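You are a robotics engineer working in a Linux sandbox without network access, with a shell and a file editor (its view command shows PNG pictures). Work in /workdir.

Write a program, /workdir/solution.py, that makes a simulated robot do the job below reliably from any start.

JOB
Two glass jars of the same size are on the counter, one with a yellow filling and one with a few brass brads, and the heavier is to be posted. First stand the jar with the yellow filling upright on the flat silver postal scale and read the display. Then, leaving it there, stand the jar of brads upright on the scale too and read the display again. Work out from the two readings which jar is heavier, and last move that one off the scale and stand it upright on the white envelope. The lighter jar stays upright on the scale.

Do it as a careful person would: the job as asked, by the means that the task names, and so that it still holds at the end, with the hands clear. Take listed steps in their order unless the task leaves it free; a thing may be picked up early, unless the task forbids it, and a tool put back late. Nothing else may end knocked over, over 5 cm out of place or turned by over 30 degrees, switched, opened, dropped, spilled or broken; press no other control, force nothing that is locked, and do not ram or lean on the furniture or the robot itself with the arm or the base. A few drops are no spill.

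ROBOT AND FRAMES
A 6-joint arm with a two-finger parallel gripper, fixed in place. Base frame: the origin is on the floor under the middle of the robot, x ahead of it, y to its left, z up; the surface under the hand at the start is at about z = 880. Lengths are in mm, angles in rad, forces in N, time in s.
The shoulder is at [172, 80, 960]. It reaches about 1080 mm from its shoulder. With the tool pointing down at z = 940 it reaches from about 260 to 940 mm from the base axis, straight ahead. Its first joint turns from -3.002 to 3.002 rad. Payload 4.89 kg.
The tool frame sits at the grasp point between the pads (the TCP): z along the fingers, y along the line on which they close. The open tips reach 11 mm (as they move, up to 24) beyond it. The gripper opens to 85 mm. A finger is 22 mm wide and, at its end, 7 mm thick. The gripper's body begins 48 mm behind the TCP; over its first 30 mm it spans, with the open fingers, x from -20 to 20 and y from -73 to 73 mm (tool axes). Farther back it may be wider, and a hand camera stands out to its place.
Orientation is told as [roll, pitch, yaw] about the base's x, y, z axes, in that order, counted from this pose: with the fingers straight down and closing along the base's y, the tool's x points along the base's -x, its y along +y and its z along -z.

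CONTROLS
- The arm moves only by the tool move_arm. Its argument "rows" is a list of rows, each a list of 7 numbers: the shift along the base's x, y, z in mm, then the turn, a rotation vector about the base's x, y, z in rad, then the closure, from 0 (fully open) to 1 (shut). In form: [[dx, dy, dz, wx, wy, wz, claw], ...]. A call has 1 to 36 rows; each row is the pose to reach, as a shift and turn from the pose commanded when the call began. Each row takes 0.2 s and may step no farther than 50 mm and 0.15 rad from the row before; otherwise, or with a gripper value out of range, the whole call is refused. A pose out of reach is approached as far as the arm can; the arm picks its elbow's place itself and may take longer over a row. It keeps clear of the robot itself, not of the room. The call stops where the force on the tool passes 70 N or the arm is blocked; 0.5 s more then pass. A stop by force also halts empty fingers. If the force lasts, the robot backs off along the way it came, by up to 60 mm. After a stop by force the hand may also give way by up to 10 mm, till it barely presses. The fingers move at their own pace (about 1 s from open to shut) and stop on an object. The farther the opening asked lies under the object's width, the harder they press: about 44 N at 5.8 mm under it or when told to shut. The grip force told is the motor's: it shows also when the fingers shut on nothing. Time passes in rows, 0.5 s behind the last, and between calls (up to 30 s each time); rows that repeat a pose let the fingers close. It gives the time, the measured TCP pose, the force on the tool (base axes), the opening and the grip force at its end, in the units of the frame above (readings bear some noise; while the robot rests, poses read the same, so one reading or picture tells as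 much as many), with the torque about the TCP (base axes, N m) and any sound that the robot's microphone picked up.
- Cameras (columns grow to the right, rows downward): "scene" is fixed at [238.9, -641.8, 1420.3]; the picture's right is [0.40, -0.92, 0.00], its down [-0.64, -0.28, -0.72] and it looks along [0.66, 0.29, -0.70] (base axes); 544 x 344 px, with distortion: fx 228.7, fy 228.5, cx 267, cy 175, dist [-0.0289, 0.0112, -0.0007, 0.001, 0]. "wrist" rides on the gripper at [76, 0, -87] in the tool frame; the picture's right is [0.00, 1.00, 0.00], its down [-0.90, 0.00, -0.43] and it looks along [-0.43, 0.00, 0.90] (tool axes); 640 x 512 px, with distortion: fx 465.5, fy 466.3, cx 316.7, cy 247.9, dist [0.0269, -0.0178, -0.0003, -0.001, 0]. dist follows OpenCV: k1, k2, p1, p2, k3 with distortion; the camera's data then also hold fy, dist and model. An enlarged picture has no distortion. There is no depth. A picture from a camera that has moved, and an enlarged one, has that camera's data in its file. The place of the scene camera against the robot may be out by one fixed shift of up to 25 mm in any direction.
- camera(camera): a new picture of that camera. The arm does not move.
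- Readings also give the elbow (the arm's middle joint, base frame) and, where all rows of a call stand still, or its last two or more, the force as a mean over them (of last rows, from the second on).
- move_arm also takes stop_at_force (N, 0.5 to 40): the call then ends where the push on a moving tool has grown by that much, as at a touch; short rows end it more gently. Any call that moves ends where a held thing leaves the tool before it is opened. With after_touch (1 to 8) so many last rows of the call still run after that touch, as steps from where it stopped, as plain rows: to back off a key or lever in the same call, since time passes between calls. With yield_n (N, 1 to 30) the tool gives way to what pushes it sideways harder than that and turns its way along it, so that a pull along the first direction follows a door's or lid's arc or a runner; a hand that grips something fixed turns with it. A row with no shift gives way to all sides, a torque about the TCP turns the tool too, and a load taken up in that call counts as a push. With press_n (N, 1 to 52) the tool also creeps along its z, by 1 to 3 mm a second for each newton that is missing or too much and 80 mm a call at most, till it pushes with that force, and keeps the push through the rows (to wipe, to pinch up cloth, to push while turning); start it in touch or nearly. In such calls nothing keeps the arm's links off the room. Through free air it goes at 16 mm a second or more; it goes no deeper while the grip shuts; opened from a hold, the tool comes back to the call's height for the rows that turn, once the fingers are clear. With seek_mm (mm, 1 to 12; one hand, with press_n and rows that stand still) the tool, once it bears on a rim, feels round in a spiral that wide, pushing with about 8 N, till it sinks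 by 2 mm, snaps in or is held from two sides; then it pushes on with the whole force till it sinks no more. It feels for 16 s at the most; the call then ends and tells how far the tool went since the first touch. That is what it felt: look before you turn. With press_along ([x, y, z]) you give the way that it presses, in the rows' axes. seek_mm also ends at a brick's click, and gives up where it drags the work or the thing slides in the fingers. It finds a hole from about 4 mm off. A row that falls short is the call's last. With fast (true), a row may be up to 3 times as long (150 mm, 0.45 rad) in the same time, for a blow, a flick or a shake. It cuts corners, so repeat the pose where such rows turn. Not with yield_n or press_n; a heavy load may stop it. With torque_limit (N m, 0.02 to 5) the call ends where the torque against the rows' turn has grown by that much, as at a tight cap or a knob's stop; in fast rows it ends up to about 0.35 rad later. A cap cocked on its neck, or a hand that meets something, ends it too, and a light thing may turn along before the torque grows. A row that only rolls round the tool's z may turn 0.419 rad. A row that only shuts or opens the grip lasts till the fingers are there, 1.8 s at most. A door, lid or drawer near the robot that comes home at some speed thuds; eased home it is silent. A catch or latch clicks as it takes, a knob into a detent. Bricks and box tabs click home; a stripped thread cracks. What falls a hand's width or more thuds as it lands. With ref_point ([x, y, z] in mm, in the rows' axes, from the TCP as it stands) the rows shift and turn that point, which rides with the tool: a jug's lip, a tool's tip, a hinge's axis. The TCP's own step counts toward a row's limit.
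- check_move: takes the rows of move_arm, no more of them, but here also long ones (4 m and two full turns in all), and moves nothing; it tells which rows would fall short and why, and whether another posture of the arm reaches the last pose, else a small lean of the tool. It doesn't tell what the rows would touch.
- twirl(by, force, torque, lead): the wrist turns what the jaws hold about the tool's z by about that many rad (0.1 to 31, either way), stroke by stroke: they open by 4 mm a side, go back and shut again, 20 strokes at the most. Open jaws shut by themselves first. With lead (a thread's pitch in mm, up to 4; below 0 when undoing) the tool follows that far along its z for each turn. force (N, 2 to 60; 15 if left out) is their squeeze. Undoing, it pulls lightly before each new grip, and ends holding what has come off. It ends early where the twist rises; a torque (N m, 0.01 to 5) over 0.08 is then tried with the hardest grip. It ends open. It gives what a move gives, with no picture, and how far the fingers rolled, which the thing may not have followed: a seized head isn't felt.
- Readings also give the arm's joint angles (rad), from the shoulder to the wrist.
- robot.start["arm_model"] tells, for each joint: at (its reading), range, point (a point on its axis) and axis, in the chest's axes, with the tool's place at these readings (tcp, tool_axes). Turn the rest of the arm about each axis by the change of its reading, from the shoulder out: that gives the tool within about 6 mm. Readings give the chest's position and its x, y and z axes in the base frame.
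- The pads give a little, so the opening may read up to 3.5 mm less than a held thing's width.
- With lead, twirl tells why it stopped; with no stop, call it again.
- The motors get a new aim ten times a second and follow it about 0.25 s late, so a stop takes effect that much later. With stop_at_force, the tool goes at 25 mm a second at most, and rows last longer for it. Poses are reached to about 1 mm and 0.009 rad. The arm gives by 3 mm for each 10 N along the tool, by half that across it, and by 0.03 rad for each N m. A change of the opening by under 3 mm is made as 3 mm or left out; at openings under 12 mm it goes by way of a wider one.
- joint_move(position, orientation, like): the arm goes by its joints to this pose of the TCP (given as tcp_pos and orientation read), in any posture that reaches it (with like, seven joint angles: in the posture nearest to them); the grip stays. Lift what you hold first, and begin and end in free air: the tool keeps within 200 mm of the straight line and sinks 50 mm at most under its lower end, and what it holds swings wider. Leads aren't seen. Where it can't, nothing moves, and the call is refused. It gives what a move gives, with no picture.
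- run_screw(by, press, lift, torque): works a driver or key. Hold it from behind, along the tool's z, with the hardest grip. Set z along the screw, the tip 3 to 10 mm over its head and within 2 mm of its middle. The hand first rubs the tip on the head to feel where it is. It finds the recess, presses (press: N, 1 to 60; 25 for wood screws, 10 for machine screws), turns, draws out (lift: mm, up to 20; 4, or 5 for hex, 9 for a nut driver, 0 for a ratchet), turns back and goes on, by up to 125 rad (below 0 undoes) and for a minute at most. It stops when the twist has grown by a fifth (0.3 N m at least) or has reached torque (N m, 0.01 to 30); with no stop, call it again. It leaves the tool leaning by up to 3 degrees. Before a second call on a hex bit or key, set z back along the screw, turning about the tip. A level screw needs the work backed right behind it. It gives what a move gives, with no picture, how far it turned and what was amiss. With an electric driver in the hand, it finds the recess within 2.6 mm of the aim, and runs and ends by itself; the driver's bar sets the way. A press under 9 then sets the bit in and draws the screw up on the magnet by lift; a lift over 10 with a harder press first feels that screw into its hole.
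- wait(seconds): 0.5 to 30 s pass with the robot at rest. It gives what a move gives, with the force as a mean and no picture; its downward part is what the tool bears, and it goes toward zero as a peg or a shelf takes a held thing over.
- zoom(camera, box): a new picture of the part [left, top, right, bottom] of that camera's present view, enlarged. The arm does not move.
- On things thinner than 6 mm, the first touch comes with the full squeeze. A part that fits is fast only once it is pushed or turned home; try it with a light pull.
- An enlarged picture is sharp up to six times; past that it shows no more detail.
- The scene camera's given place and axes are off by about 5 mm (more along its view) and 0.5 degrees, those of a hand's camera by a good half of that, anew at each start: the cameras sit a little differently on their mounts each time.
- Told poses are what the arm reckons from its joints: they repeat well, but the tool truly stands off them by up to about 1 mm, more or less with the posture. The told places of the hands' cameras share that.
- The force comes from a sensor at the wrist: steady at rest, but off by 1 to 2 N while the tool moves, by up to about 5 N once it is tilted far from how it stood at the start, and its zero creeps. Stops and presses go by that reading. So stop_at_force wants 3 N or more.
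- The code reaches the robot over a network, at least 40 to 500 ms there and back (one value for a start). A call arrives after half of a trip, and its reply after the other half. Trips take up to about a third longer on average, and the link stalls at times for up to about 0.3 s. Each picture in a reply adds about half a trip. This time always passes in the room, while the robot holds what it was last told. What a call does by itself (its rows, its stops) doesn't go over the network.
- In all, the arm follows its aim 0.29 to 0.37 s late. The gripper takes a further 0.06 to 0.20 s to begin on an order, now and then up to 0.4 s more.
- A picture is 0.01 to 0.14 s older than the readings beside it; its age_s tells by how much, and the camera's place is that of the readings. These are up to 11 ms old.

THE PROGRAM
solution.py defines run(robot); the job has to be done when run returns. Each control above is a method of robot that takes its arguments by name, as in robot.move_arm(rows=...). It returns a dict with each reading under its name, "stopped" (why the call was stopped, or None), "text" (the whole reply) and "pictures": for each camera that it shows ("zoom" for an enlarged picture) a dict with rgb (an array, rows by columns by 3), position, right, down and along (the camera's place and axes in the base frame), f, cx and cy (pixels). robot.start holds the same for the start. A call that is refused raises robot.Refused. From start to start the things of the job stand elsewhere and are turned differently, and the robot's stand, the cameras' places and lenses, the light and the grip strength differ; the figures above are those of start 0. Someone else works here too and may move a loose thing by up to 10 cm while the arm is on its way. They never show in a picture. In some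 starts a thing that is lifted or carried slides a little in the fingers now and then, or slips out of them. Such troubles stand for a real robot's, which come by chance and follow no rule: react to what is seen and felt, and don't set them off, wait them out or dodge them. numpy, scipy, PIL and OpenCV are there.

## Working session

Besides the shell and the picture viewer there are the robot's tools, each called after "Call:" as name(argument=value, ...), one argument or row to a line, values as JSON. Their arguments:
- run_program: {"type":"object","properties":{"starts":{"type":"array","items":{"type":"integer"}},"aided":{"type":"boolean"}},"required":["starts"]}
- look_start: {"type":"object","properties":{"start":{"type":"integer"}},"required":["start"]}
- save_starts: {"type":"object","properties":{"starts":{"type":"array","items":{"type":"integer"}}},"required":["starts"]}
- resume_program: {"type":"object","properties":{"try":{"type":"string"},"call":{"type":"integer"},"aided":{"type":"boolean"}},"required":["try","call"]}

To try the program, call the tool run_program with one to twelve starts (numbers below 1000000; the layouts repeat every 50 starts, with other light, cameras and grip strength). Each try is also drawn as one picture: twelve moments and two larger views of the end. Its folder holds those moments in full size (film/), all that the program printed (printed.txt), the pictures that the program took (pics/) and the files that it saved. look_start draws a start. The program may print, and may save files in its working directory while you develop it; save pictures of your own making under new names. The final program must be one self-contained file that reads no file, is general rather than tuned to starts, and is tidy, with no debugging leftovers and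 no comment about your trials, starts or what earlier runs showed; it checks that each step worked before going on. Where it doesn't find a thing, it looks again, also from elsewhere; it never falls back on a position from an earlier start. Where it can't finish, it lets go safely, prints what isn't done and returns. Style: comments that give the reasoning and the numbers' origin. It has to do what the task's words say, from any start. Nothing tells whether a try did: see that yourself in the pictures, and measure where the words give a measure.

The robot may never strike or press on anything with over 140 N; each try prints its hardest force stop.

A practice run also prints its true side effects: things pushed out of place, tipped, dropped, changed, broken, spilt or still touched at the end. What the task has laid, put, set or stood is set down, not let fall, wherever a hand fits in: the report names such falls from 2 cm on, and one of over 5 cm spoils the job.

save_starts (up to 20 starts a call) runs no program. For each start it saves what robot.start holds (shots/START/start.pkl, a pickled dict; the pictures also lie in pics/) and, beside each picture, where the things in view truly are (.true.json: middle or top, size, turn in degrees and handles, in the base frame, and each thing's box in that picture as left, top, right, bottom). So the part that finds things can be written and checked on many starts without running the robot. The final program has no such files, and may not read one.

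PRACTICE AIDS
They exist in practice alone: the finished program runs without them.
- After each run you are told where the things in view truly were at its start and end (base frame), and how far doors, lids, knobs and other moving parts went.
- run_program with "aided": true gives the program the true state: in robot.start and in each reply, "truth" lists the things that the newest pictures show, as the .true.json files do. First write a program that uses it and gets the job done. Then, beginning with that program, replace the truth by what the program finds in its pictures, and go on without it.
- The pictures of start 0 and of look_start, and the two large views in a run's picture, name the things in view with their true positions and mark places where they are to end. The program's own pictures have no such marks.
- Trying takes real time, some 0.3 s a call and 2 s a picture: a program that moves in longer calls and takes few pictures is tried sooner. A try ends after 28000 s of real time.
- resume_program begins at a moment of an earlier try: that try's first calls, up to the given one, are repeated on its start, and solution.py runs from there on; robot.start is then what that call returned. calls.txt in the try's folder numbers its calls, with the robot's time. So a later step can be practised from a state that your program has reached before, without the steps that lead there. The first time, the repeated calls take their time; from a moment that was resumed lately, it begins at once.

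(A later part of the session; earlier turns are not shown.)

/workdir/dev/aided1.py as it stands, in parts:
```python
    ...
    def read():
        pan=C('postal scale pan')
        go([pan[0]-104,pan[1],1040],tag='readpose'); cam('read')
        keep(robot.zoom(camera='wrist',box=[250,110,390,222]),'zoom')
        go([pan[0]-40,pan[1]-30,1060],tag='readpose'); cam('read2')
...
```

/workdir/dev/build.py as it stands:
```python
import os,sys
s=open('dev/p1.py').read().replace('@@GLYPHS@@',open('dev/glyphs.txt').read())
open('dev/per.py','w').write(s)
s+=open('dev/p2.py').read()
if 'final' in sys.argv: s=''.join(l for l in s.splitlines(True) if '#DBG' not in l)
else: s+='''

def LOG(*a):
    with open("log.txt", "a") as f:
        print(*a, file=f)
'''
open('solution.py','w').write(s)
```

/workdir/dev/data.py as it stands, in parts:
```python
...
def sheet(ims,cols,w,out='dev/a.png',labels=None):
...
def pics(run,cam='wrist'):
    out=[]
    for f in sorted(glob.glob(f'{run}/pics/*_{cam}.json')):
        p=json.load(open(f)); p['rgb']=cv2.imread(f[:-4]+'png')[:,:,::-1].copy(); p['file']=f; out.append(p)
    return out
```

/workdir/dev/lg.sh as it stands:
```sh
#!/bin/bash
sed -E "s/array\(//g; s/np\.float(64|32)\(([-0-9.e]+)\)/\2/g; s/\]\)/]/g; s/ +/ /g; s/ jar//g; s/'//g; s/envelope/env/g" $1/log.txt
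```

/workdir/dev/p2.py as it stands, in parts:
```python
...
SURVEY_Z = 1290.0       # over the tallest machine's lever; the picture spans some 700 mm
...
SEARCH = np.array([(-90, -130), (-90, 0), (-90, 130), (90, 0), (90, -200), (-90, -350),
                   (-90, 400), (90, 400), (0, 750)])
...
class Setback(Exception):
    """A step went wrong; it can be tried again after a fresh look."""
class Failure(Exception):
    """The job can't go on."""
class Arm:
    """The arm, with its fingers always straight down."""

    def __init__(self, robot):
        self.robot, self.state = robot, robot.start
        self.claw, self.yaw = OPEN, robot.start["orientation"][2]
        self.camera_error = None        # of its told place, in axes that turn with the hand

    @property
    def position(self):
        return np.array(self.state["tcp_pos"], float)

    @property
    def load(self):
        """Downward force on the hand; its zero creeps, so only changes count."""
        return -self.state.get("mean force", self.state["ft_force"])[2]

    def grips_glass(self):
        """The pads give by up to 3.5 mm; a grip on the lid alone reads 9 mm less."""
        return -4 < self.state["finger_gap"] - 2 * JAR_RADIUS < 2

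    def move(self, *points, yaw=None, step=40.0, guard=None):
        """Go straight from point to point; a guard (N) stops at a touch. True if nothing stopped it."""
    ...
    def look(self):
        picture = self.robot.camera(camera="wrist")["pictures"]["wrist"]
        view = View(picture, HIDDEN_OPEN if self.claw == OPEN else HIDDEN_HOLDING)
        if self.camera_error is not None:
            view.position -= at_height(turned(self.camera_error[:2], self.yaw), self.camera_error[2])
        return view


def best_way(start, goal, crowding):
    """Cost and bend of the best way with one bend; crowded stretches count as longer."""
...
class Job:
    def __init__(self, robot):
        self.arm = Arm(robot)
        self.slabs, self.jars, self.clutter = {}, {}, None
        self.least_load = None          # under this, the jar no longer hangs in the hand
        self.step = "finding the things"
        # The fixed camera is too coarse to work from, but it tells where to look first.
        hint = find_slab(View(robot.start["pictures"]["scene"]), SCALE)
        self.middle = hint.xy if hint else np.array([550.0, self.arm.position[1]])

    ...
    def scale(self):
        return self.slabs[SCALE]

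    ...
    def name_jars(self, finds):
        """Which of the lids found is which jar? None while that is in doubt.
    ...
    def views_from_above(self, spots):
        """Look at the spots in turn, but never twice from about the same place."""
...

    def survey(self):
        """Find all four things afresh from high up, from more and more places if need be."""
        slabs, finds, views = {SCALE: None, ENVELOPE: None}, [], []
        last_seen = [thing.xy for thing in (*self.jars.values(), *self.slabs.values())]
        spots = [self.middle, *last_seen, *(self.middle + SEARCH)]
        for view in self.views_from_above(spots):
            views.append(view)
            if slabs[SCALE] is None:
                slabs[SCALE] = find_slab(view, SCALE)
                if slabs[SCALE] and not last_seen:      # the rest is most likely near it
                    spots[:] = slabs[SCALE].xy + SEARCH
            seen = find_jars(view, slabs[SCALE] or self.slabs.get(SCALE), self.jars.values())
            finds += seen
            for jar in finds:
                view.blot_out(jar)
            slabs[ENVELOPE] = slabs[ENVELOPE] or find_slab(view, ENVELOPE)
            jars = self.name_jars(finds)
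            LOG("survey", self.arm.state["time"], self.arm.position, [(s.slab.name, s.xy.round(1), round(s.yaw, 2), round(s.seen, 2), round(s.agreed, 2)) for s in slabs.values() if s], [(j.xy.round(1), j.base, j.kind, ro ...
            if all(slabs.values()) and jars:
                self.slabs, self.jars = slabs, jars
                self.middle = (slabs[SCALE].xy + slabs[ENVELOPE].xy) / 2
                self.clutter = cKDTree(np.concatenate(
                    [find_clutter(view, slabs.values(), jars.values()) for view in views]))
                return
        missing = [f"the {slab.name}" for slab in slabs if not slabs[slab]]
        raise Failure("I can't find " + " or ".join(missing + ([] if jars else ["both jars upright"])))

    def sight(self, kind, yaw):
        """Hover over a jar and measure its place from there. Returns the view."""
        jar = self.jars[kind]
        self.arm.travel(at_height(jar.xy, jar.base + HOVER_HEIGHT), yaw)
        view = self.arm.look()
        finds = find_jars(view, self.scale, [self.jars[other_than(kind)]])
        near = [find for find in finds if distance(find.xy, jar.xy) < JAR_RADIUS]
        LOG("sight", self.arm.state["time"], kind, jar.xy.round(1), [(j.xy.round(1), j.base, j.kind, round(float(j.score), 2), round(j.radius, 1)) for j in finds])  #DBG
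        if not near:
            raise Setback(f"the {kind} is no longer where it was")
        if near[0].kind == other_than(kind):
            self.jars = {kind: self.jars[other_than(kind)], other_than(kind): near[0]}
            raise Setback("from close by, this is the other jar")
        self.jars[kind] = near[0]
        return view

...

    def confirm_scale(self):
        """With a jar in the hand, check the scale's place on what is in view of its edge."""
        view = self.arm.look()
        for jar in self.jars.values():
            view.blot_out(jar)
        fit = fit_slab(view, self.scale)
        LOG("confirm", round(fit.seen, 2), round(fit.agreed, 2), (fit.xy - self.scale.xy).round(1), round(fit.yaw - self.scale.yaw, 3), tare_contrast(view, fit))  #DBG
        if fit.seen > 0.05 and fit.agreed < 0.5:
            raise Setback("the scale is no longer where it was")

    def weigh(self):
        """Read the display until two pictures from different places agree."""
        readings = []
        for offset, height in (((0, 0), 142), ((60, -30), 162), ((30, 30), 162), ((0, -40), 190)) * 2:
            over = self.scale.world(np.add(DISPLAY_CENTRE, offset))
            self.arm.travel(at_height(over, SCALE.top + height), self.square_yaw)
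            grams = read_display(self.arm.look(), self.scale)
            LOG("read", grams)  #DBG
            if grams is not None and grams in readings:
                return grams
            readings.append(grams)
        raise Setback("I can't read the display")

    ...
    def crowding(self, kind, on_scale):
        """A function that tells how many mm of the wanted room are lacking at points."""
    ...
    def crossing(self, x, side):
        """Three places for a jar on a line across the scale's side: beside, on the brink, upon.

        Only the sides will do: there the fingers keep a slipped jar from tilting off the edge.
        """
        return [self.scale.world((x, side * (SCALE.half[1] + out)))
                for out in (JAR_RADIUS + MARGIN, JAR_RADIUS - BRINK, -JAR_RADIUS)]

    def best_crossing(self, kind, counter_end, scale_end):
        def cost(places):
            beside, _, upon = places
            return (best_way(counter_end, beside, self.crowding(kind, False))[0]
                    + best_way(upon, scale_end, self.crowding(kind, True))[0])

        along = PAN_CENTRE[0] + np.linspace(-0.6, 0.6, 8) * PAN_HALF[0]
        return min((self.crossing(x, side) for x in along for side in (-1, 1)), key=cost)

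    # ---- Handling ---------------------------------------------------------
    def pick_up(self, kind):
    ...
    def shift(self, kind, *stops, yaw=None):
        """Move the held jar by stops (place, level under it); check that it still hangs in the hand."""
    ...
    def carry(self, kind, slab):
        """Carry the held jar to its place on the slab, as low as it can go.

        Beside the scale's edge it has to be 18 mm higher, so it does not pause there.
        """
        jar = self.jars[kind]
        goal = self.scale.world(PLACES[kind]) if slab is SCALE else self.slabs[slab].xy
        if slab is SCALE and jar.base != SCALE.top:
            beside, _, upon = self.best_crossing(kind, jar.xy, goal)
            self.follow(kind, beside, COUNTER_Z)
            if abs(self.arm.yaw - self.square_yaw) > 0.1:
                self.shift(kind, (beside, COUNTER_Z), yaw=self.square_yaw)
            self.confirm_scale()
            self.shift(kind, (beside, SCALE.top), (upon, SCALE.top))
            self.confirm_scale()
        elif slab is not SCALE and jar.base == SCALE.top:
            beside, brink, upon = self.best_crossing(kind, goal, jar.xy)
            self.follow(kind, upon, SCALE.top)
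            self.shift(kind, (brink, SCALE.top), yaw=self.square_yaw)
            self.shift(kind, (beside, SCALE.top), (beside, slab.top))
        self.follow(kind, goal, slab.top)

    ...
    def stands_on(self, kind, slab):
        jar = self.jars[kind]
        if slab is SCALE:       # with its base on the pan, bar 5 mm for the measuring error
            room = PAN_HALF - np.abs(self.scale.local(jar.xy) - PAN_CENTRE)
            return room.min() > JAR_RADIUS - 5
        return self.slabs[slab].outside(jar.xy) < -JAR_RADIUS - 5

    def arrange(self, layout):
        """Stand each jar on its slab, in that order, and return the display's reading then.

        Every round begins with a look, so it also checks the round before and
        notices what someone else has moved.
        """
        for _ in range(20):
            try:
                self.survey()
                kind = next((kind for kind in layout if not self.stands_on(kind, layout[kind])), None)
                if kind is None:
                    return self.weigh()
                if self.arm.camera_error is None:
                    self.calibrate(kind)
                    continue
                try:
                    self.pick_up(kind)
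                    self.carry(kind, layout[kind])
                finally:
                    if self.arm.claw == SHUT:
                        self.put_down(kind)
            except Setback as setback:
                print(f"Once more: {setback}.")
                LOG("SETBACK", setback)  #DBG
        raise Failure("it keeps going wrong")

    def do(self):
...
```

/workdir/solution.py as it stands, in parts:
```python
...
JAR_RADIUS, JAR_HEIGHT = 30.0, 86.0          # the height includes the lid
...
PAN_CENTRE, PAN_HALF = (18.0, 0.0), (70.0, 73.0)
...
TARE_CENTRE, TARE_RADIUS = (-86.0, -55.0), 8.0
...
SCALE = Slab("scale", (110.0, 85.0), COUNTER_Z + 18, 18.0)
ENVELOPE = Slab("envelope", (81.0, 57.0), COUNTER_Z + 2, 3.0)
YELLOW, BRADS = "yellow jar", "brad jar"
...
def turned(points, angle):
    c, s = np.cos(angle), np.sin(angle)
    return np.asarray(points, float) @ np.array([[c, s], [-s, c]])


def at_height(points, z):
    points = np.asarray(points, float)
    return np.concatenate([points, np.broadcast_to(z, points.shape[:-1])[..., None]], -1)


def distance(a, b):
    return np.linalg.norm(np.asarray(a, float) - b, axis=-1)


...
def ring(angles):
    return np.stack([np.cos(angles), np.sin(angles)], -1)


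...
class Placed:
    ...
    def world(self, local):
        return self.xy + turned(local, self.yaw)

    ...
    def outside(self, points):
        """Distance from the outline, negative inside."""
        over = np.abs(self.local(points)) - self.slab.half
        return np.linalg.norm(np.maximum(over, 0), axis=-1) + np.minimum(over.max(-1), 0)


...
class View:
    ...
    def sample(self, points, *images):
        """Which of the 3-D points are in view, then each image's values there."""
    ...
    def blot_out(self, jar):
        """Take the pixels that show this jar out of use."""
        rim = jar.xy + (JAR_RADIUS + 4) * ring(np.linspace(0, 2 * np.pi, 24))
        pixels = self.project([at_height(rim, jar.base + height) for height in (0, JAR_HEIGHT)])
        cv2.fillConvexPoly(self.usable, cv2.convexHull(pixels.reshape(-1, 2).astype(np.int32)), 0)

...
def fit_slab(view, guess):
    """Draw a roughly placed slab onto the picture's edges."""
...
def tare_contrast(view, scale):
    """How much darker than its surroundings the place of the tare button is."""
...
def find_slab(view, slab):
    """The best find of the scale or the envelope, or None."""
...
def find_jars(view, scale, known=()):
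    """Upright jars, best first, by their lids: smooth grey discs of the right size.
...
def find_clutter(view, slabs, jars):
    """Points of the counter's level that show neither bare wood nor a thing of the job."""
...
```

```bash
cd /workdir; python - <<'E'
def rep(a,b):
    global s
    assert s.count(a)==1,(s.count(a),a)
    s=s.replace(a,b)
s=open('dev/p2.py').read()
a=s.index('    def confirm_scale(self):'); b=s.index('    def weigh(self):')
s=s[:a]+'''    def confirm_scale(self):
        """With a jar in the hand beside the scale, check that the scale has not been moved.

        Its side shows a shift across it, and the tare button a shift along it.
        """
        view = self.arm.look()
        for jar in self.jars.values():
            view.blot_out(jar)
        fit = fit_slab(view, self.scale)
        around = self.scale.world(TARE_CENTRE + 2 * TARE_RADIUS * ring(np.linspace(0, 2 * np.pi, 24)))
        button_in_view = view.sample(at_height(around, SCALE.top))[0].all()
        LOG("confirm", round(fit.seen, 2), round(fit.agreed, 2), (fit.xy - self.scale.xy).round(1), round(fit.yaw - self.scale.yaw, 3), button_in_view, tare_contrast(view, fit))  #DBG
        if (fit.seen > 0.05 and fit.agreed < 0.5) or (button_in_view and tare_contrast(view, fit) < 0.1):
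            raise Setback("the scale is no longer where it was")

'''+s[b:]
rep('''    def best_crossing(self, kind, counter_end, scale_end):
        def cost(places):
            beside, _, upon = places
            return (best_way(counter_end, beside, self.crowding(kind, False))[0]
                    + best_way(upon, scale_end, self.crowding(kind, True))[0])

        along = PAN_CENTRE[0] + np.linspace(-0.6, 0.6, 8) * PAN_HALF[0]
        return min((self.crossing(x, side) for x in along for side in (-1, 1)), key=cost)
''','''    def best_crossing(self, kind, counter_end, scale_end):
        """The crossing with the easiest way; near the front if it can be, to see the button."""
        def cost(choice):
            beside, _, upon = self.crossing(*choice)
            return (best_way(counter_end, beside, self.crowding(kind, False))[0]
                    + best_way(upon, scale_end, self.crowding(kind, True))[0] + choice[0])

        # From 12 mm clear of the tare button to the start of the rounded corner.
        return self.crossing(*min(((x, side) for x in range(-36, 61, 12) for side in (-1, 1)), key=cost))
''')
rep('''            self.shift(kind, (beside, SCALE.top), (upon, SCALE.top))
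            self.confirm_scale()
''','''            self.shift(kind, (beside, SCALE.top), (upon, SCALE.top))
''')
open('dev/p2.py','w').write(s)
E
cat > dev/x_fake.py <<'E'


def run(robot):
    """Test harness: falsify beliefs once, as if things had been moved after the look."""
    job = Job(robot)
    mode = int(abs(robot.start["tcp_pos"][0]) * 10) % 1 + MODES[tuple(np.round(robot.start["tcp_pos"][:2]).astype(int))]
    print("mode", mode)
    pick, weigh, sight, count = job.pick_up, job.weigh, job.sight, {"pick": 0, "weigh": 0, "sight": 0}
    def pick_up(kind):
        count["pick"] += 1
        n = count["pick"]
        if mode == 0:
            if n == 1: job.jars[kind].xy = job.jars[kind].xy + (40, -50)
            if n == 2: job.scale.xy = job.scale.xy + (50, 0)
            if n == 4: job.scale.xy = job.scale.xy + (0, -40)
            if n == 6: job.slabs[ENVELOPE].xy = job.slabs[ENVELOPE].xy + (-30, 70)
        if mode == 1:
            count["sight"] = n
        pick(kind)
    def fake_sight(kind, yaw):
        view = sight(kind, yaw)
        if mode == 1 and count["sight"] in (1, 2, 4) and distance(job.jars[kind].xy, job.arm.position[:2]) <= 8:
            d = {1: (0, 25), 2: (24, 0), 4: (-60, 0)}[count["sight"]]
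            count["sight"] = 0
            job.jars[kind].xy = job.jars[kind].xy + d
            job.arm.move(at_height(job.jars[kind].xy, job.arm.position[2]))
        return view
    def fake_weigh():
        count["weigh"] += 1
        g = weigh()
        return g + (30 if mode in (1, 2) and count["weigh"] == 1 else -30 if mode in (1, 2) and count["weigh"] == 3 else 0)
    job.pick_up, job.weigh, job.sight = pick_up, fake_weigh, fake_sight
    try:
        job.do()
    except (Failure, robot.Refused) as trouble:
        print(f"Not done, from {job.step} on: {trouble}.")
    job.arm.move(at_height(job.arm.position[:2], SURVEY_Z))
E
python - <<'E'
import pickle,numpy as np
M={tuple(int(v) for v in np.round(pickle.load(open(f'/workdir/shots/{s}/start.pkl','rb'))['tcp_pos'][:2])):m for s,m in((27,0),(30,1),(26,2))}
open('/workdir/dev/x_modes.py','w').write(f'\nMODES={M}\n')
E
python dev/build.py; cat dev/x_modes.py dev/x_fake.py >> solution.py
```

```text
(no output)
```

Call:
run_program(
  starts=[27,30,26],
  aided=true,
)

```text
start 27: the program ran to its end; ended at 276 s after 142 calls; force stops 0; side effects: none; picture: runs/016_start27/film.png
truly, at the start (base frame, mm): bell jar middle [600.0, -510.0, 921.0], turned 90.0 degrees; postal scale pan top [638.0, -345.0, 898.0], turned -90.0 degrees; brad jar middle [470.0, -510.0, 921.0], turned 90.0 degrees; envelope middle [571.0, -665.0, 881.0], turned -79.0 degrees; lid middle [470.0, -510.0, 959.0], turned 90.0 degrees
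truly, at the end (base frame, mm): bell jar middle [673.0, -329.0, 939.0], turned 90.0 degrees; postal scale pan top [638.0, -345.0, 898.0], turned -90.0 degrees; brad jar middle [542.0, -595.0, 922.0], turned 86.0 degrees; envelope middle [571.0, -664.0, 889.0], turned -79.0 degrees; price labeller power switch middle [538.0, 117.0, 926.0], slid to 0.0 (shut 0.0, open 14.0); price labeller three dollar button middle [498.0, 118.0, 923.0], slid to -0.0 (shut 0.0, open 3.0); photo printer print button middle [708.0, 320.0, 958.0], slid to -0.0 (shut 0.0, open 3.0); price labeller four dollar button middle [498.0, 86.0, 923.0], slid to -0.0 (shut 0.0, open 3.0); price labeller five dollar button middle [498.0, 54.0, 923.0], slid to -0.0 (shut 0.0, open 3.0); price labeller middle [550.0, 103.0, 925.0], turned -90.0 degrees; card sleeve middle [455.0, 320.0, 883.0], turned -180.0 degrees; price labeller print button middle [534.0, 28.0, 923.0], slid to -0.0 (shut 0.0, open 3.0); photo printer power switch middle [765.0, 327.0, 961.0], slid to 0.0 (shut 0.0, open 14.0); price labeller six dollar button middle [498.0, 22.0, 923.0], slid to -0.0 (shut 0.0, open 3.0)
truly, parts that move: bag sealer arm turns from 0 (shut) to 24 (open) degrees: -0 at the start, -0 to -0 on the way, -0 at the end; postal scale tare button slides from 0 (shut) to 2 (open) mm: -0 at the start, -0 to -0 on the way, -0 at the end; wax warmer power switch slides from 0 (shut) to 14 (open) mm: 0 at the start, 0 to 0 on the way, 0 at the end; shavings tray slides from 0 (shut) to 60 (open) mm: 0 at the start, 0 to 0 on the way, 0 at the end; badge press lever turns from 0 (shut) to 55 (open) degrees: -0 at the start, -0 to -0 on the way, -0 at the end; price labeller print button slides from 0 (shut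) to 3 (open) mm: -0 at the start, -0 to -0 on the way, -0 at the end; price labeller six dollar button slides from 0 (shut) to 3 (open) mm: -0 at the start, -0 to -0 on the way, -0 at the end; price labeller five dollar button slides from 0 (shut) to 3 (open) mm: -0 at the start, -0 to -0 on the way, -0 at the end
mode 0
Once more: the yellow jar is no longer where it was.
Once more: the yellow jar slipped or met something.
Once more: the brad jar slipped or met something.
The display read 170 g, then 347 g: the yellow jar weighs 170 g, the brad jar 177 g.
Not done, from standing the brad jar on the envelope on: I can't find the envelope.

start 30: the program ran to its end; ended at 271 s after 143 calls; force stops 0; side effects: none; picture: runs/016_start30/film.png
truly, at the start (base frame, mm): bell jar middle [600.0, -460.0, 921.0], turned 90.0 degrees; postal scale pan top [638.0, -295.0, 898.0], turned -90.0 degrees; brad jar middle [470.0, -460.0, 921.0], turned 90.0 degrees; envelope middle [540.0, -632.0, 881.0], turned 165.0 degrees; lid middle [470.0, -460.0, 959.0], turned 90.0 degrees; brass brad middle [457.0, -458.0, 892.0], turned -77.0 degrees; brass brad middle [461.0, -470.0, 892.0], turned 28.0 degrees; brass brad middle [465.0, -447.0, 892.0], turned 1.0 degrees; brass brad middle [470.0, -460.0, 892.0], turned 76.0 degrees; brass brad middle [475.0, -473.0, 892.0], turned 47.0 degrees; brass brad middle [479.0, -450.0, 892.0], turned -56.0 degrees; brass brad middle [483.0, -462.0, 892.0], turned 61.0 degrees; postal scale tare button middle [534.0, -350.0, 899.0], slid to -0.0 (shut 0.0, open 2.0); lid middle [600.0, -460.0, 959.0], turned 90.0 degrees
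truly, at the end (base frame, mm): bell jar middle [539.0, -634.0, 924.0], turned 91.0 degrees; postal scale pan top [638.0, -295.0, 898.0], turned -90.0 degrees; brad jar middle [601.0, -314.0, 939.0], turned 90.0 degrees; envelope middle [540.0, -632.0, 881.0], turned 165.0 degrees; lid middle [601.0, -314.0, 977.0], turned 90.0 degrees; brass brad middle [592.0, -324.0, 910.0], turned 28.0 degrees; brass brad middle [606.0, -326.0, 910.0], turned 47.0 degrees; brass brad middle [588.0, -311.0, 910.0], turned -77.0 degrees; brass brad middle [614.0, -316.0, 910.0], turned 61.0 degrees; postal scale tare button middle [534.0, -350.0, 899.0], slid to -0.0 (shut 0.0, open 2.0); bag sealer arm middle [675.0, -40.0, 1027.0], turned to -0.0 degrees (shut 0.0, open 24.0); postal scale middle [620.0, -295.0, 889.0], turned -90.0 degrees; wax pellet middle [706.0, -441.0, 888.0], turned 55.0 degrees; pencil sharpener middle [840.0, -350.0, 934.0], turned -90.0 degrees; wax pellet middle [706.0, -465.0, 888.0], turned 108.0 degrees; wax pellet middle [734.0, -441.0, 888.0], turned 55.0 degrees
truly, parts that move: postal scale tare button slides from 0 (shut) to 2 (open) mm: -0 at the start, -0 to -0 on the way, -0 at the end; bag sealer arm turns from 0 (shut) to 24 (open) degrees: -0 at the start, -0 to -0 on the way, -0 at the end; wax warmer power switch slides from 0 (shut) to 14 (open) mm: 0 at the start, 0 to 0 on the way, 0 at the end; badge press lever turns from 0 (shut) to 55 (open) degrees: -0 at the start, -0 to -0 on the way, -0 at the end; shavings tray slides from 0 (shut) to 60 (open) mm: 0 at the start, 0 to 0 on the way, 0 at the end; badge die tray slides from 0 (shut) to 125 (open) mm: 0 at the start, 0 to 0 on the way, 0 at the end; counter badge drawer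 slides from 0 (shut) to 330 (open) mm: 0 at the start, 0 to 0 on the way, 0 at the end
mode 1
Once more: the fingers met something on their way down.
Once more: the fingers missed the yellow jar.
Once more: the fingers missed the brad jar.
The display read 200 g, then 347 g: the yellow jar weighs 200 g, the brad jar 147 g.
Done: the yellow jar stands on the envelope and the brad jar on the scale.

start 26: the program ran to its end; ended at 229 s after 111 calls; force stops 0; side effects: none; picture: runs/016_start26/film.png
truly, at the start (base frame, mm): bell jar middle [500.0, -460.0, 921.0], turned 90.0 degrees; postal scale pan top [538.0, -295.0, 898.0], turned -90.0 degrees; brad jar middle [370.0, -460.0, 921.0], turned 90.0 degrees; envelope middle [477.0, -604.0, 881.0], turned -27.0 degrees; bag sealer arm middle [575.0, -40.0, 1027.0], turned to -0.0 degrees (shut 0.0, open 24.0); postal scale middle [520.0, -295.0, 889.0], turned -90.0 degrees; lid middle [500.0, -460.0, 959.0], turned 90.0 degrees; postal scale tare button middle [434.0, -350.0, 899.0], slid to -0.0 (shut 0.0, open 2.0); coloured pencil middle [762.0, -202.0, 957.0], turned 174.0 degrees; bag sealer middle [600.0, -104.0, 924.0], turned -90.0 degrees; coloured pencil middle [782.0, -229.0, 958.0], turned -66.0 degrees; pencil sharpener middle [740.0, -350.0, 934.0], turned -90.0 degrees; coloured pencil middle [796.0, -198.0, 957.0], turned 54.0 degrees; lid middle [370.0, -460.0, 959.0], turned 90.0 degrees; shavings tray middle [728.0, -350.0, 900.0], slid to 0.0 (shut 0.0, open 60.0); wax pellet middle [606.0, -441.0, 888.0], turned 55.0 degrees
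truly, at the end (base frame, mm): bell jar middle [476.0, -606.0, 924.0], turned 96.0 degrees; postal scale pan top [538.0, -295.0, 898.0], turned -90.0 degrees; brad jar middle [501.0, -315.0, 939.0], turned 95.0 degrees; envelope middle [477.0, -604.0, 881.0], turned -27.0 degrees; lid middle [501.0, -315.0, 977.0], turned 95.0 degrees; brass brad middle [488.0, -310.0, 910.0], turned -72.0 degrees; postal scale tare button middle [434.0, -350.0, 899.0], slid to -0.0 (shut 0.0, open 2.0); bag sealer arm middle [575.0, -40.0, 1027.0], turned to -0.0 degrees (shut 0.0, open 24.0); postal scale middle [520.0, -295.0, 889.0], turned -90.0 degrees; lid middle [476.0, -606.0, 961.0], turned 96.0 degrees; wax pellet middle [606.0, -441.0, 888.0], turned 55.0 degrees; pencil sharpener middle [740.0, -350.0, 934.0], turned -90.0 degrees; wax pellet middle [606.0, -465.0, 888.0], turned 108.0 degrees; wax pellet middle [634.0, -441.0, 888.0], turned 55.0 degrees; coloured pencil middle [762.0, -202.0, 957.0], turned 174.0 degrees; wax pellet middle [634.0, -465.0, 888.0], turned 117.0 degrees
truly, parts that move: bag sealer arm turns from 0 (shut) to 24 (open) degrees: -0 at the start, -0 to -0 on the way, -0 at the end; postal scale tare button slides from 0 (shut) to 2 (open) mm: -0 at the start, -0 to -0 on the way, -0 at the end; shavings tray slides from 0 (shut) to 60 (open) mm: 0 at the start, 0 to 0 on the way, 0 at the end; badge press lever turns from 0 (shut) to 55 (open) degrees: -0 at the start, -0 to -0 on the way, -0 at the end; wax warmer power switch slides from 0 (shut) to 14 (open) mm: 0 at the start, 0 to 0 on the way, 0 at the end; badge press ram slides from 0 (shut) to 29 (open) mm: -0 at the start, -0 to -0 on the way, -0 at the end; badge die tray slides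 from 0 (shut) to 125 (open) mm: 0 at the start, 0 to 0 on the way, 0 at the end
mode 2
Once more: the brad jar slipped or met something.
The display read 200 g, then 347 g: the yellow jar weighs 200 g, the brad jar 147 g.
Done: the yellow jar stands on the envelope and the brad jar on the scale.
```

```bash
cd /workdir; bash dev/lg.sh runs/016_start27 | cut -c1-150 | grep -v ^read | sed -n 5,70p; python - <<'E'
import sys; sys.path.insert(0,'dev')
from data import *
P=pics('runs/016_start27'); P=P[-12:-6]
sheet([p['rgb'] for p in P],3,520,labels=[p['file'][-14:] for p in P])
E
```

```text
camera error [-2.5 -3.4 -0.6] [[ 599.74469083, -512.77522623, -1.31399125], [ 5.98828919e+02, -5.06901244e+02, 1.82651960e-01]]
survey 26.5 [ 485.4 -489.8 1289.9] [(scale, [ 620.9, -346.3], -0.0, 0.95, 1.0), (env, [ 571.8, -666.2], 0.18, 1.0, 1.0)] [([ 601.1, -510.7], 880.0, ye
sight 31.7 yellow [ 641.1 -560.7] [([ 602. , -508.9], 880.0, yellow, 0.83, 25.3)]
SETBACK the yellow is no longer where it was
survey 35.8 [ 487.8 -488.2 1289.8] [(scale, [ 620.6, -346.4], -0.0, 0.95, 1.0), (env, [ 571.3, -665.9], 0.18, 1.0, 1.0)] [([ 600.6, -510.7], 880.0, ye
survey 38.7 [ 380.6 -510.1 1289.9] [(scale, [ 620.6, -346.4], -0.0, 0.95, 1.0), (env, [ 571.3, -665.9], 0.18, 1.0, 1.0)] [([ 471.4, -510.8], 880.0, br
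sight 43.6 yellow [ 600.6 -510.7] [([ 601.8, -509.4], 880.0, yellow, 0.89, 25.3)]
shift 52.9 [ 601.8 -509.5 939.7] 1.43 59.7 
shift 57.0 [ 634.4 -469.6 941.3] -1.17 60.0 
lower [ 634.4 -469.5 941.3] -1.0 stopped in row 3: the force on the tool changed by
SETBACK the yellow slipped or met something
survey 65.6 [ 487.8 -487.9 1289. ] [(scale, [ 620.4, -346.1], -0.0, 0.94, 1.0), (env, [ 571.4, -666.1], 0.18, 1.0, 1.0)] [([ 633. , -470.9], 880.0, ye
sight 71.5 yellow [ 633. -470.9] [([ 634. , -469.7], 880.0, yellow, 0.88, 25.1)]
shift 80.5 [ 633.7 -469.7 939.8] 1.08 59.7 
shift 82.9 [ 632.7 -468.7 940.2] 1.57 59.7 
confirm 0.08 1.0 [0. 2.9] 0.008 False 0.0
shift 88.1 [ 631.3 -401.3 957.6] 1.68 59.7 
shift 92.9 [ 673.9 -328.3 958.7] 1.21 59.7 
lower [ 674.2 -328.7 949.5] -1.1 stopped in row 7: the force on the tool changed by
survey 103.0 [ 487.4 -487.4 1290.2] [(scale, [ 620.8, -346.5], -0.0, 0.94, 0.96), (env, [ 571.6, -666.4], 0.18, 1.0, 1.0)] [([ 471. , -510.6], 880.0, 
survey 106.3 [ 584.4 -328.5 1289.8] [(scale, [ 620.8, -346.5], -0.0, 0.94, 0.96), (env, [ 571.6, -666.4], 0.18, 1.0, 1.0)] [([ 673.6, -329.4], 898.0, 
survey 117.6 [ 488.3 -488.3 1290.5] [(scale, [ 620.9, -346.2], -0.0, 0.95, 0.96), (env, [ 571.8, -666.2], 0.18, 1.0, 1.0)] [([ 471.1, -510.3], 880.0, 
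survey 120.8 [ 583.3 -328.8 1290.7] [(scale, [ 620.9, -346.2], -0.0, 0.95, 0.96), (env, [ 571.8, -666.2], 0.18, 1.0, 1.0)] [([ 674.1, -329.3], 898.0, 
sight 125.8 brad [ 471.1 -510.3] [([ 471.8, -509.5], 880.0, brad, 0.9, 25.3)]
shift 134.8 [ 471.8 -509.6 939.4] 1.02 59.7 
shift 141.1 [ 583.3 -508.9 941. ] -2.71 60.0 stopped in row 9: the force on the tool 
lower [ 583.3 -508.9 941. ] -1.6 stopped in row 3: the force on the tool changed by
SETBACK the brad slipped or met something
survey 149.8 [ 487.6 -487.4 1289.7] [(scale, [ 620.7, -346.5], -0.0, 0.95, 0.96), (env, [ 571.5, -666.5], 0.18, 1.0, 1.0)] [([ 576.8, -510.3], 880.0, 
survey 153.1 [ 583.8 -329.2 1290.2] [(scale, [ 620.7, -346.5], -0.0, 0.95, 0.96), (env, [ 571.5, -666.5], 0.18, 1.0, 1.0)] [([ 576.6, -509.5], 880.0, 
sight 157.9 brad [ 576.8 -510.3] [([ 578. , -508.9], 880.0, brad, 0.91, 25.2)]
shift 166.8 [ 577.4 -509.2 939.5] 1.09 59.7 
shift 170.5 [ 584.4 -469.5 939.8] 0.75 59.7 
confirm 0.05 1.0 [-0. 1.2] -0.018 True 1.0497751
shift 175.7 [ 584.6 -400.9 958.1] 0.99 59.7 
shift 178.8 [ 603.3 -365.1 958.1] 0.81 59.7 
lower [ 603.6 -365.1 950.8] 0.9 stopped in row 6: the force on the tool changed by
survey 188.5 [ 487. -487.4 1290.1] [(scale, [ 621.2, -346.6], -0.0, 0.95, 0.97), (env, [ 572.1, -666.3], 0.18, 1.0, 1.0)] [([ 602.5, -366.6], 898.0, b
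survey 191.6 [ 583.7 -329.5 1290.5] [(scale, [ 621.2, -346.6], -0.0, 0.95, 0.97), (env, [ 572.1, -666.3], 0.18, 1.0, 1.0)] [([ 674. , -329.1], 898.0, 
survey 202.6 [ 488.7 -488.3 1290.6] [(scale, [ 621.2, -346.3], -0.0, 0.95, 0.96), (env, [ 571.9, -666.2], 0.18, 1.0, 1.0)] [([ 602.4, -366.5], 898.0, 
survey 205.7 [ 583.8 -328.8 1290.1] [(scale, [ 621.2, -346.3], -0.0, 0.95, 0.96), (env, [ 571.9, -666.2], 0.18, 1.0, 1.0)] [([ 674. , -328.8], 898.0, 
sight 209.8 brad [ 602.4 -366.5] [([ 674.6, -328.7], 898.0, yellow, 0.75, 25.5), ([ 602.8, -365.3], 898.0, brad, 0.71, 24.9)]
shift 218.9 [ 603.1 -365.6 958. ] 1.13 59.7 
shift 222.5 [ 584.9 -401. 957.3] 1.16 59.7 
shift 225.9 [ 585. -449.9 958.5] 1.2 59.7 
shift 228.8 [ 584.6 -469.5 942. ] 0.75 59.7 
shift 235.6 [ 542.2 -596. 941.3] 1.15 59.7 
lower [ 542. -596. 933.4] -1.1 stopped in row 7: the force on the tool changed by
survey 244.9 [ 488.3 -487.7 1289.5] [(scale, [ 620.9, -346. ], -0.0, 0.95, 0.97)] [([ 541.7, -594.5], 880.0, brad, 0.82)]
survey 248.0 [ 584.1 -329. 1290.4] [(scale, [ 620.9, -346. ], -0.0, 0.95, 0.97)] [([ 674.2, -329. ], 898.0, yellow, 0.69)]
survey 251.1 [ 416.8 -549.7 1289.7] [(scale, [ 620.9, -346. ], -0.0, 0.95, 0.97)] [([ 542.2, -595.2], 880.0, brad, 0.83)]
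survey 254.1 [ 531. -346.2 1290.7] [(scale, [ 620.9, -346. ], -0.0, 0.95, 0.97)] [([ 674. , -329.6], 898.0, yellow, 0.79), ([ 541.5, -594.1], 880.0, b
survey 256.4 [ 416.6 -376.8 1290.2] [(scale, [ 620.9, -346. ], -0.0, 0.95, 0.97)] [([ 673.1, -330.8], 898.0, yellow, 0.94), ([ 541.3, -595. ], 880.0, 
survey 259.1 [ 526.6 -445.9 1290. ] [(scale, [ 620.9, -346. ], -0.0, 0.95, 0.97)] [([ 542.1, -594.5], 880.0, brad, 0.85), ([ 674.4, -330.1], 898.0, ye
survey 262.3 [ 301.5 -620.4 1290.8] [(scale, [ 620.9, -346. ], -0.0, 0.95, 0.97)] [([ 542.2, -595.2], 880.0, brad, 0.86)]
survey 267.1 [ 416.4 -106.5 1290.3] [(scale, [ 620.9, -346. ], -0.0, 0.95, 0.97)] []
survey 269.9 [ 596.6 -105.8 1289.9] [(scale, [ 620.9, -346. ], -0.0, 0.95, 0.97)] [([ 673.7, -329.4], 898.0, yellow, 0.78)]
survey 273.6 [ 506.3 243.7 1290.7] [(scale, [ 620.9, -346. ], -0.0, 0.95, 0.97)] []
```

View /workdir/dev/a.png

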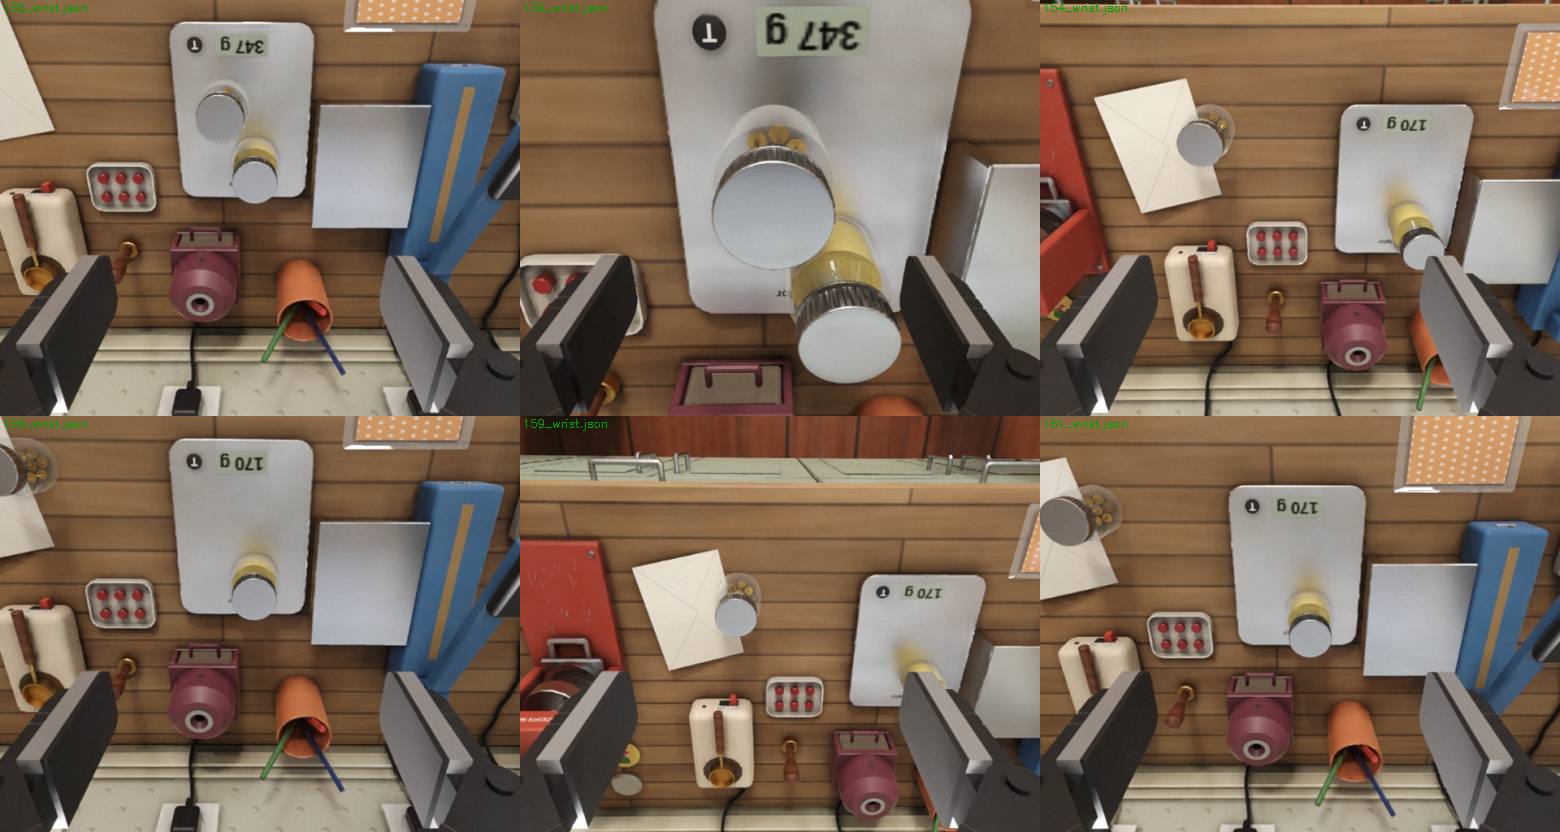

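```bash
cd /workdir; python - <<'E'
def rep(a,b):
    global s
    assert s.count(a)==1,(s.count(a),a)
    s=s.replace(a,b)
s=open('dev/p2.py').read()
a=s.index('    def survey(self):'); b=s.index('    def sight(self')
s=s[:a]+'''    def survey(self):
        """Find the things afresh from high up, from more and more places if need be.

        The work can go on without the envelope for now, but not without the others.
        """
        scale, envelope, jars, finds, views = None, None, None, [], []
        last_seen = [thing.xy for thing in (*self.jars.values(), self.scale, self.envelope) if thing]
        spots = [self.middle, *last_seen, *(self.middle + SEARCH)]
        for view in self.views_from_above(spots):
            views.append(view)
            if not scale:
                scale = find_slab(view, SCALE)
                if scale and not last_seen:     # the rest is most likely near it
                    spots[:] = scale.xy + SEARCH
            seen = find_jars(view, scale or self.scale, self.jars.values())
            finds += seen
            jars = self.name_jars(finds)
            for jar in finds:
                view.blot_out(jar)
            envelope = envelope or find_slab(view, ENVELOPE)
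            LOG("survey", self.arm.state["time"], self.arm.position, [(s.slab.name, s.xy.round(1), round(s.yaw, 2), round(s.seen, 2), round(s.agreed, 2)) for s in (scale, envelope) if s], [(j.xy.round(1), j.base, j.kind, round(float(j.score), 2)) for j in seen])  #DBG
            if scale and jars and envelope:
                self.middle = (scale.xy + envelope.xy) / 2
                break
        if not (scale and jars):
            raise Failure("I can't find " + ("both jars standing upright" if scale else "the scale"))
        self.scale, self.envelope, self.jars = scale, envelope, jars
        slabs = [slab for slab in (scale, envelope) if slab]
        self.clutter = cKDTree(np.concatenate([find_clutter(view, slabs, jars.values()) for view in views]))

'''+s[b:]
rep("        self.slabs, self.jars, self.clutter = {}, {}, None\n","        self.scale, self.envelope, self.jars, self.clutter = None, None, {}, None\n")
rep('''    @property
    def scale(self):
        return self.slabs[SCALE]

''','')
rep("else self.slabs[slab].xy","else self.envelope.xy")
rep("        return self.slabs[slab].outside(jar.xy) < -JAR_RADIUS - 5\n","        return self.envelope is not None and self.envelope.outside(jar.xy) < -JAR_RADIUS - 5\n")
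rep('''                try:
                    self.pick_up(kind)
                    self.carry(kind, layout[kind])
''','''                # A jar on the envelope's edge levers it up, so that its outline isn't
                # found. That jar goes back to the scale, and the envelope lies flat again.
                slab = layout[kind] if self.envelope else SCALE
                if self.stands_on(kind, slab):
                    raise Failure("I can't find the envelope")
                try:
                    self.pick_up(kind)
                    self.carry(kind, slab)
''')
rep("fit.seen > 0.05","fit.seen > 0.03")
open('dev/p2.py','w').write(s)
E
grep -n "slabs" dev/p2.py
cat > dev/x_fake.py <<'E'


def run(robot):
    """Test harness: falsify beliefs once, as if things had been moved after the look."""
    job = Job(robot)
    mode = MODES[tuple(np.round(robot.start["tcp_pos"][:2]).astype(int))]
    print("mode", mode)
    carry, done = job.carry, set()
    def fake(kind, slab):
        key = (kind, slab)
        if key not in done:
            done.add(key)
            if key == (YELLOW, SCALE): job.scale.xy = job.scale.xy + [(50, 0), (-60, 0), (0, 45)][mode]
            if key == (BRADS, SCALE): job.scale.xy = job.scale.xy + [(0, -40), (70, 20), (-20, -20)][mode]
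            if slab is ENVELOPE: job.envelope.xy = job.envelope.xy + turned([(-10, 75), (-95, 10), (40, -45)][mode], job.envelope.yaw)
        carry(kind, slab)
    job.carry = fake
    try:
        job.do()
    except (Failure, robot.Refused) as trouble:
        print(f"Not done, from {job.step} on: {trouble}.")
    job.arm.move(at_height(job.arm.position[:2], SURVEY_Z))
E
python dev/build.py; cat dev/x_modes.py dev/x_fake.py >> solution.py
```

```text
187:        slabs = [slab for slab in (scale, envelope) if slab]
188:        self.clutter = cKDTree(np.concatenate([find_clutter(view, slabs, jars.values()) for view in views]))
```

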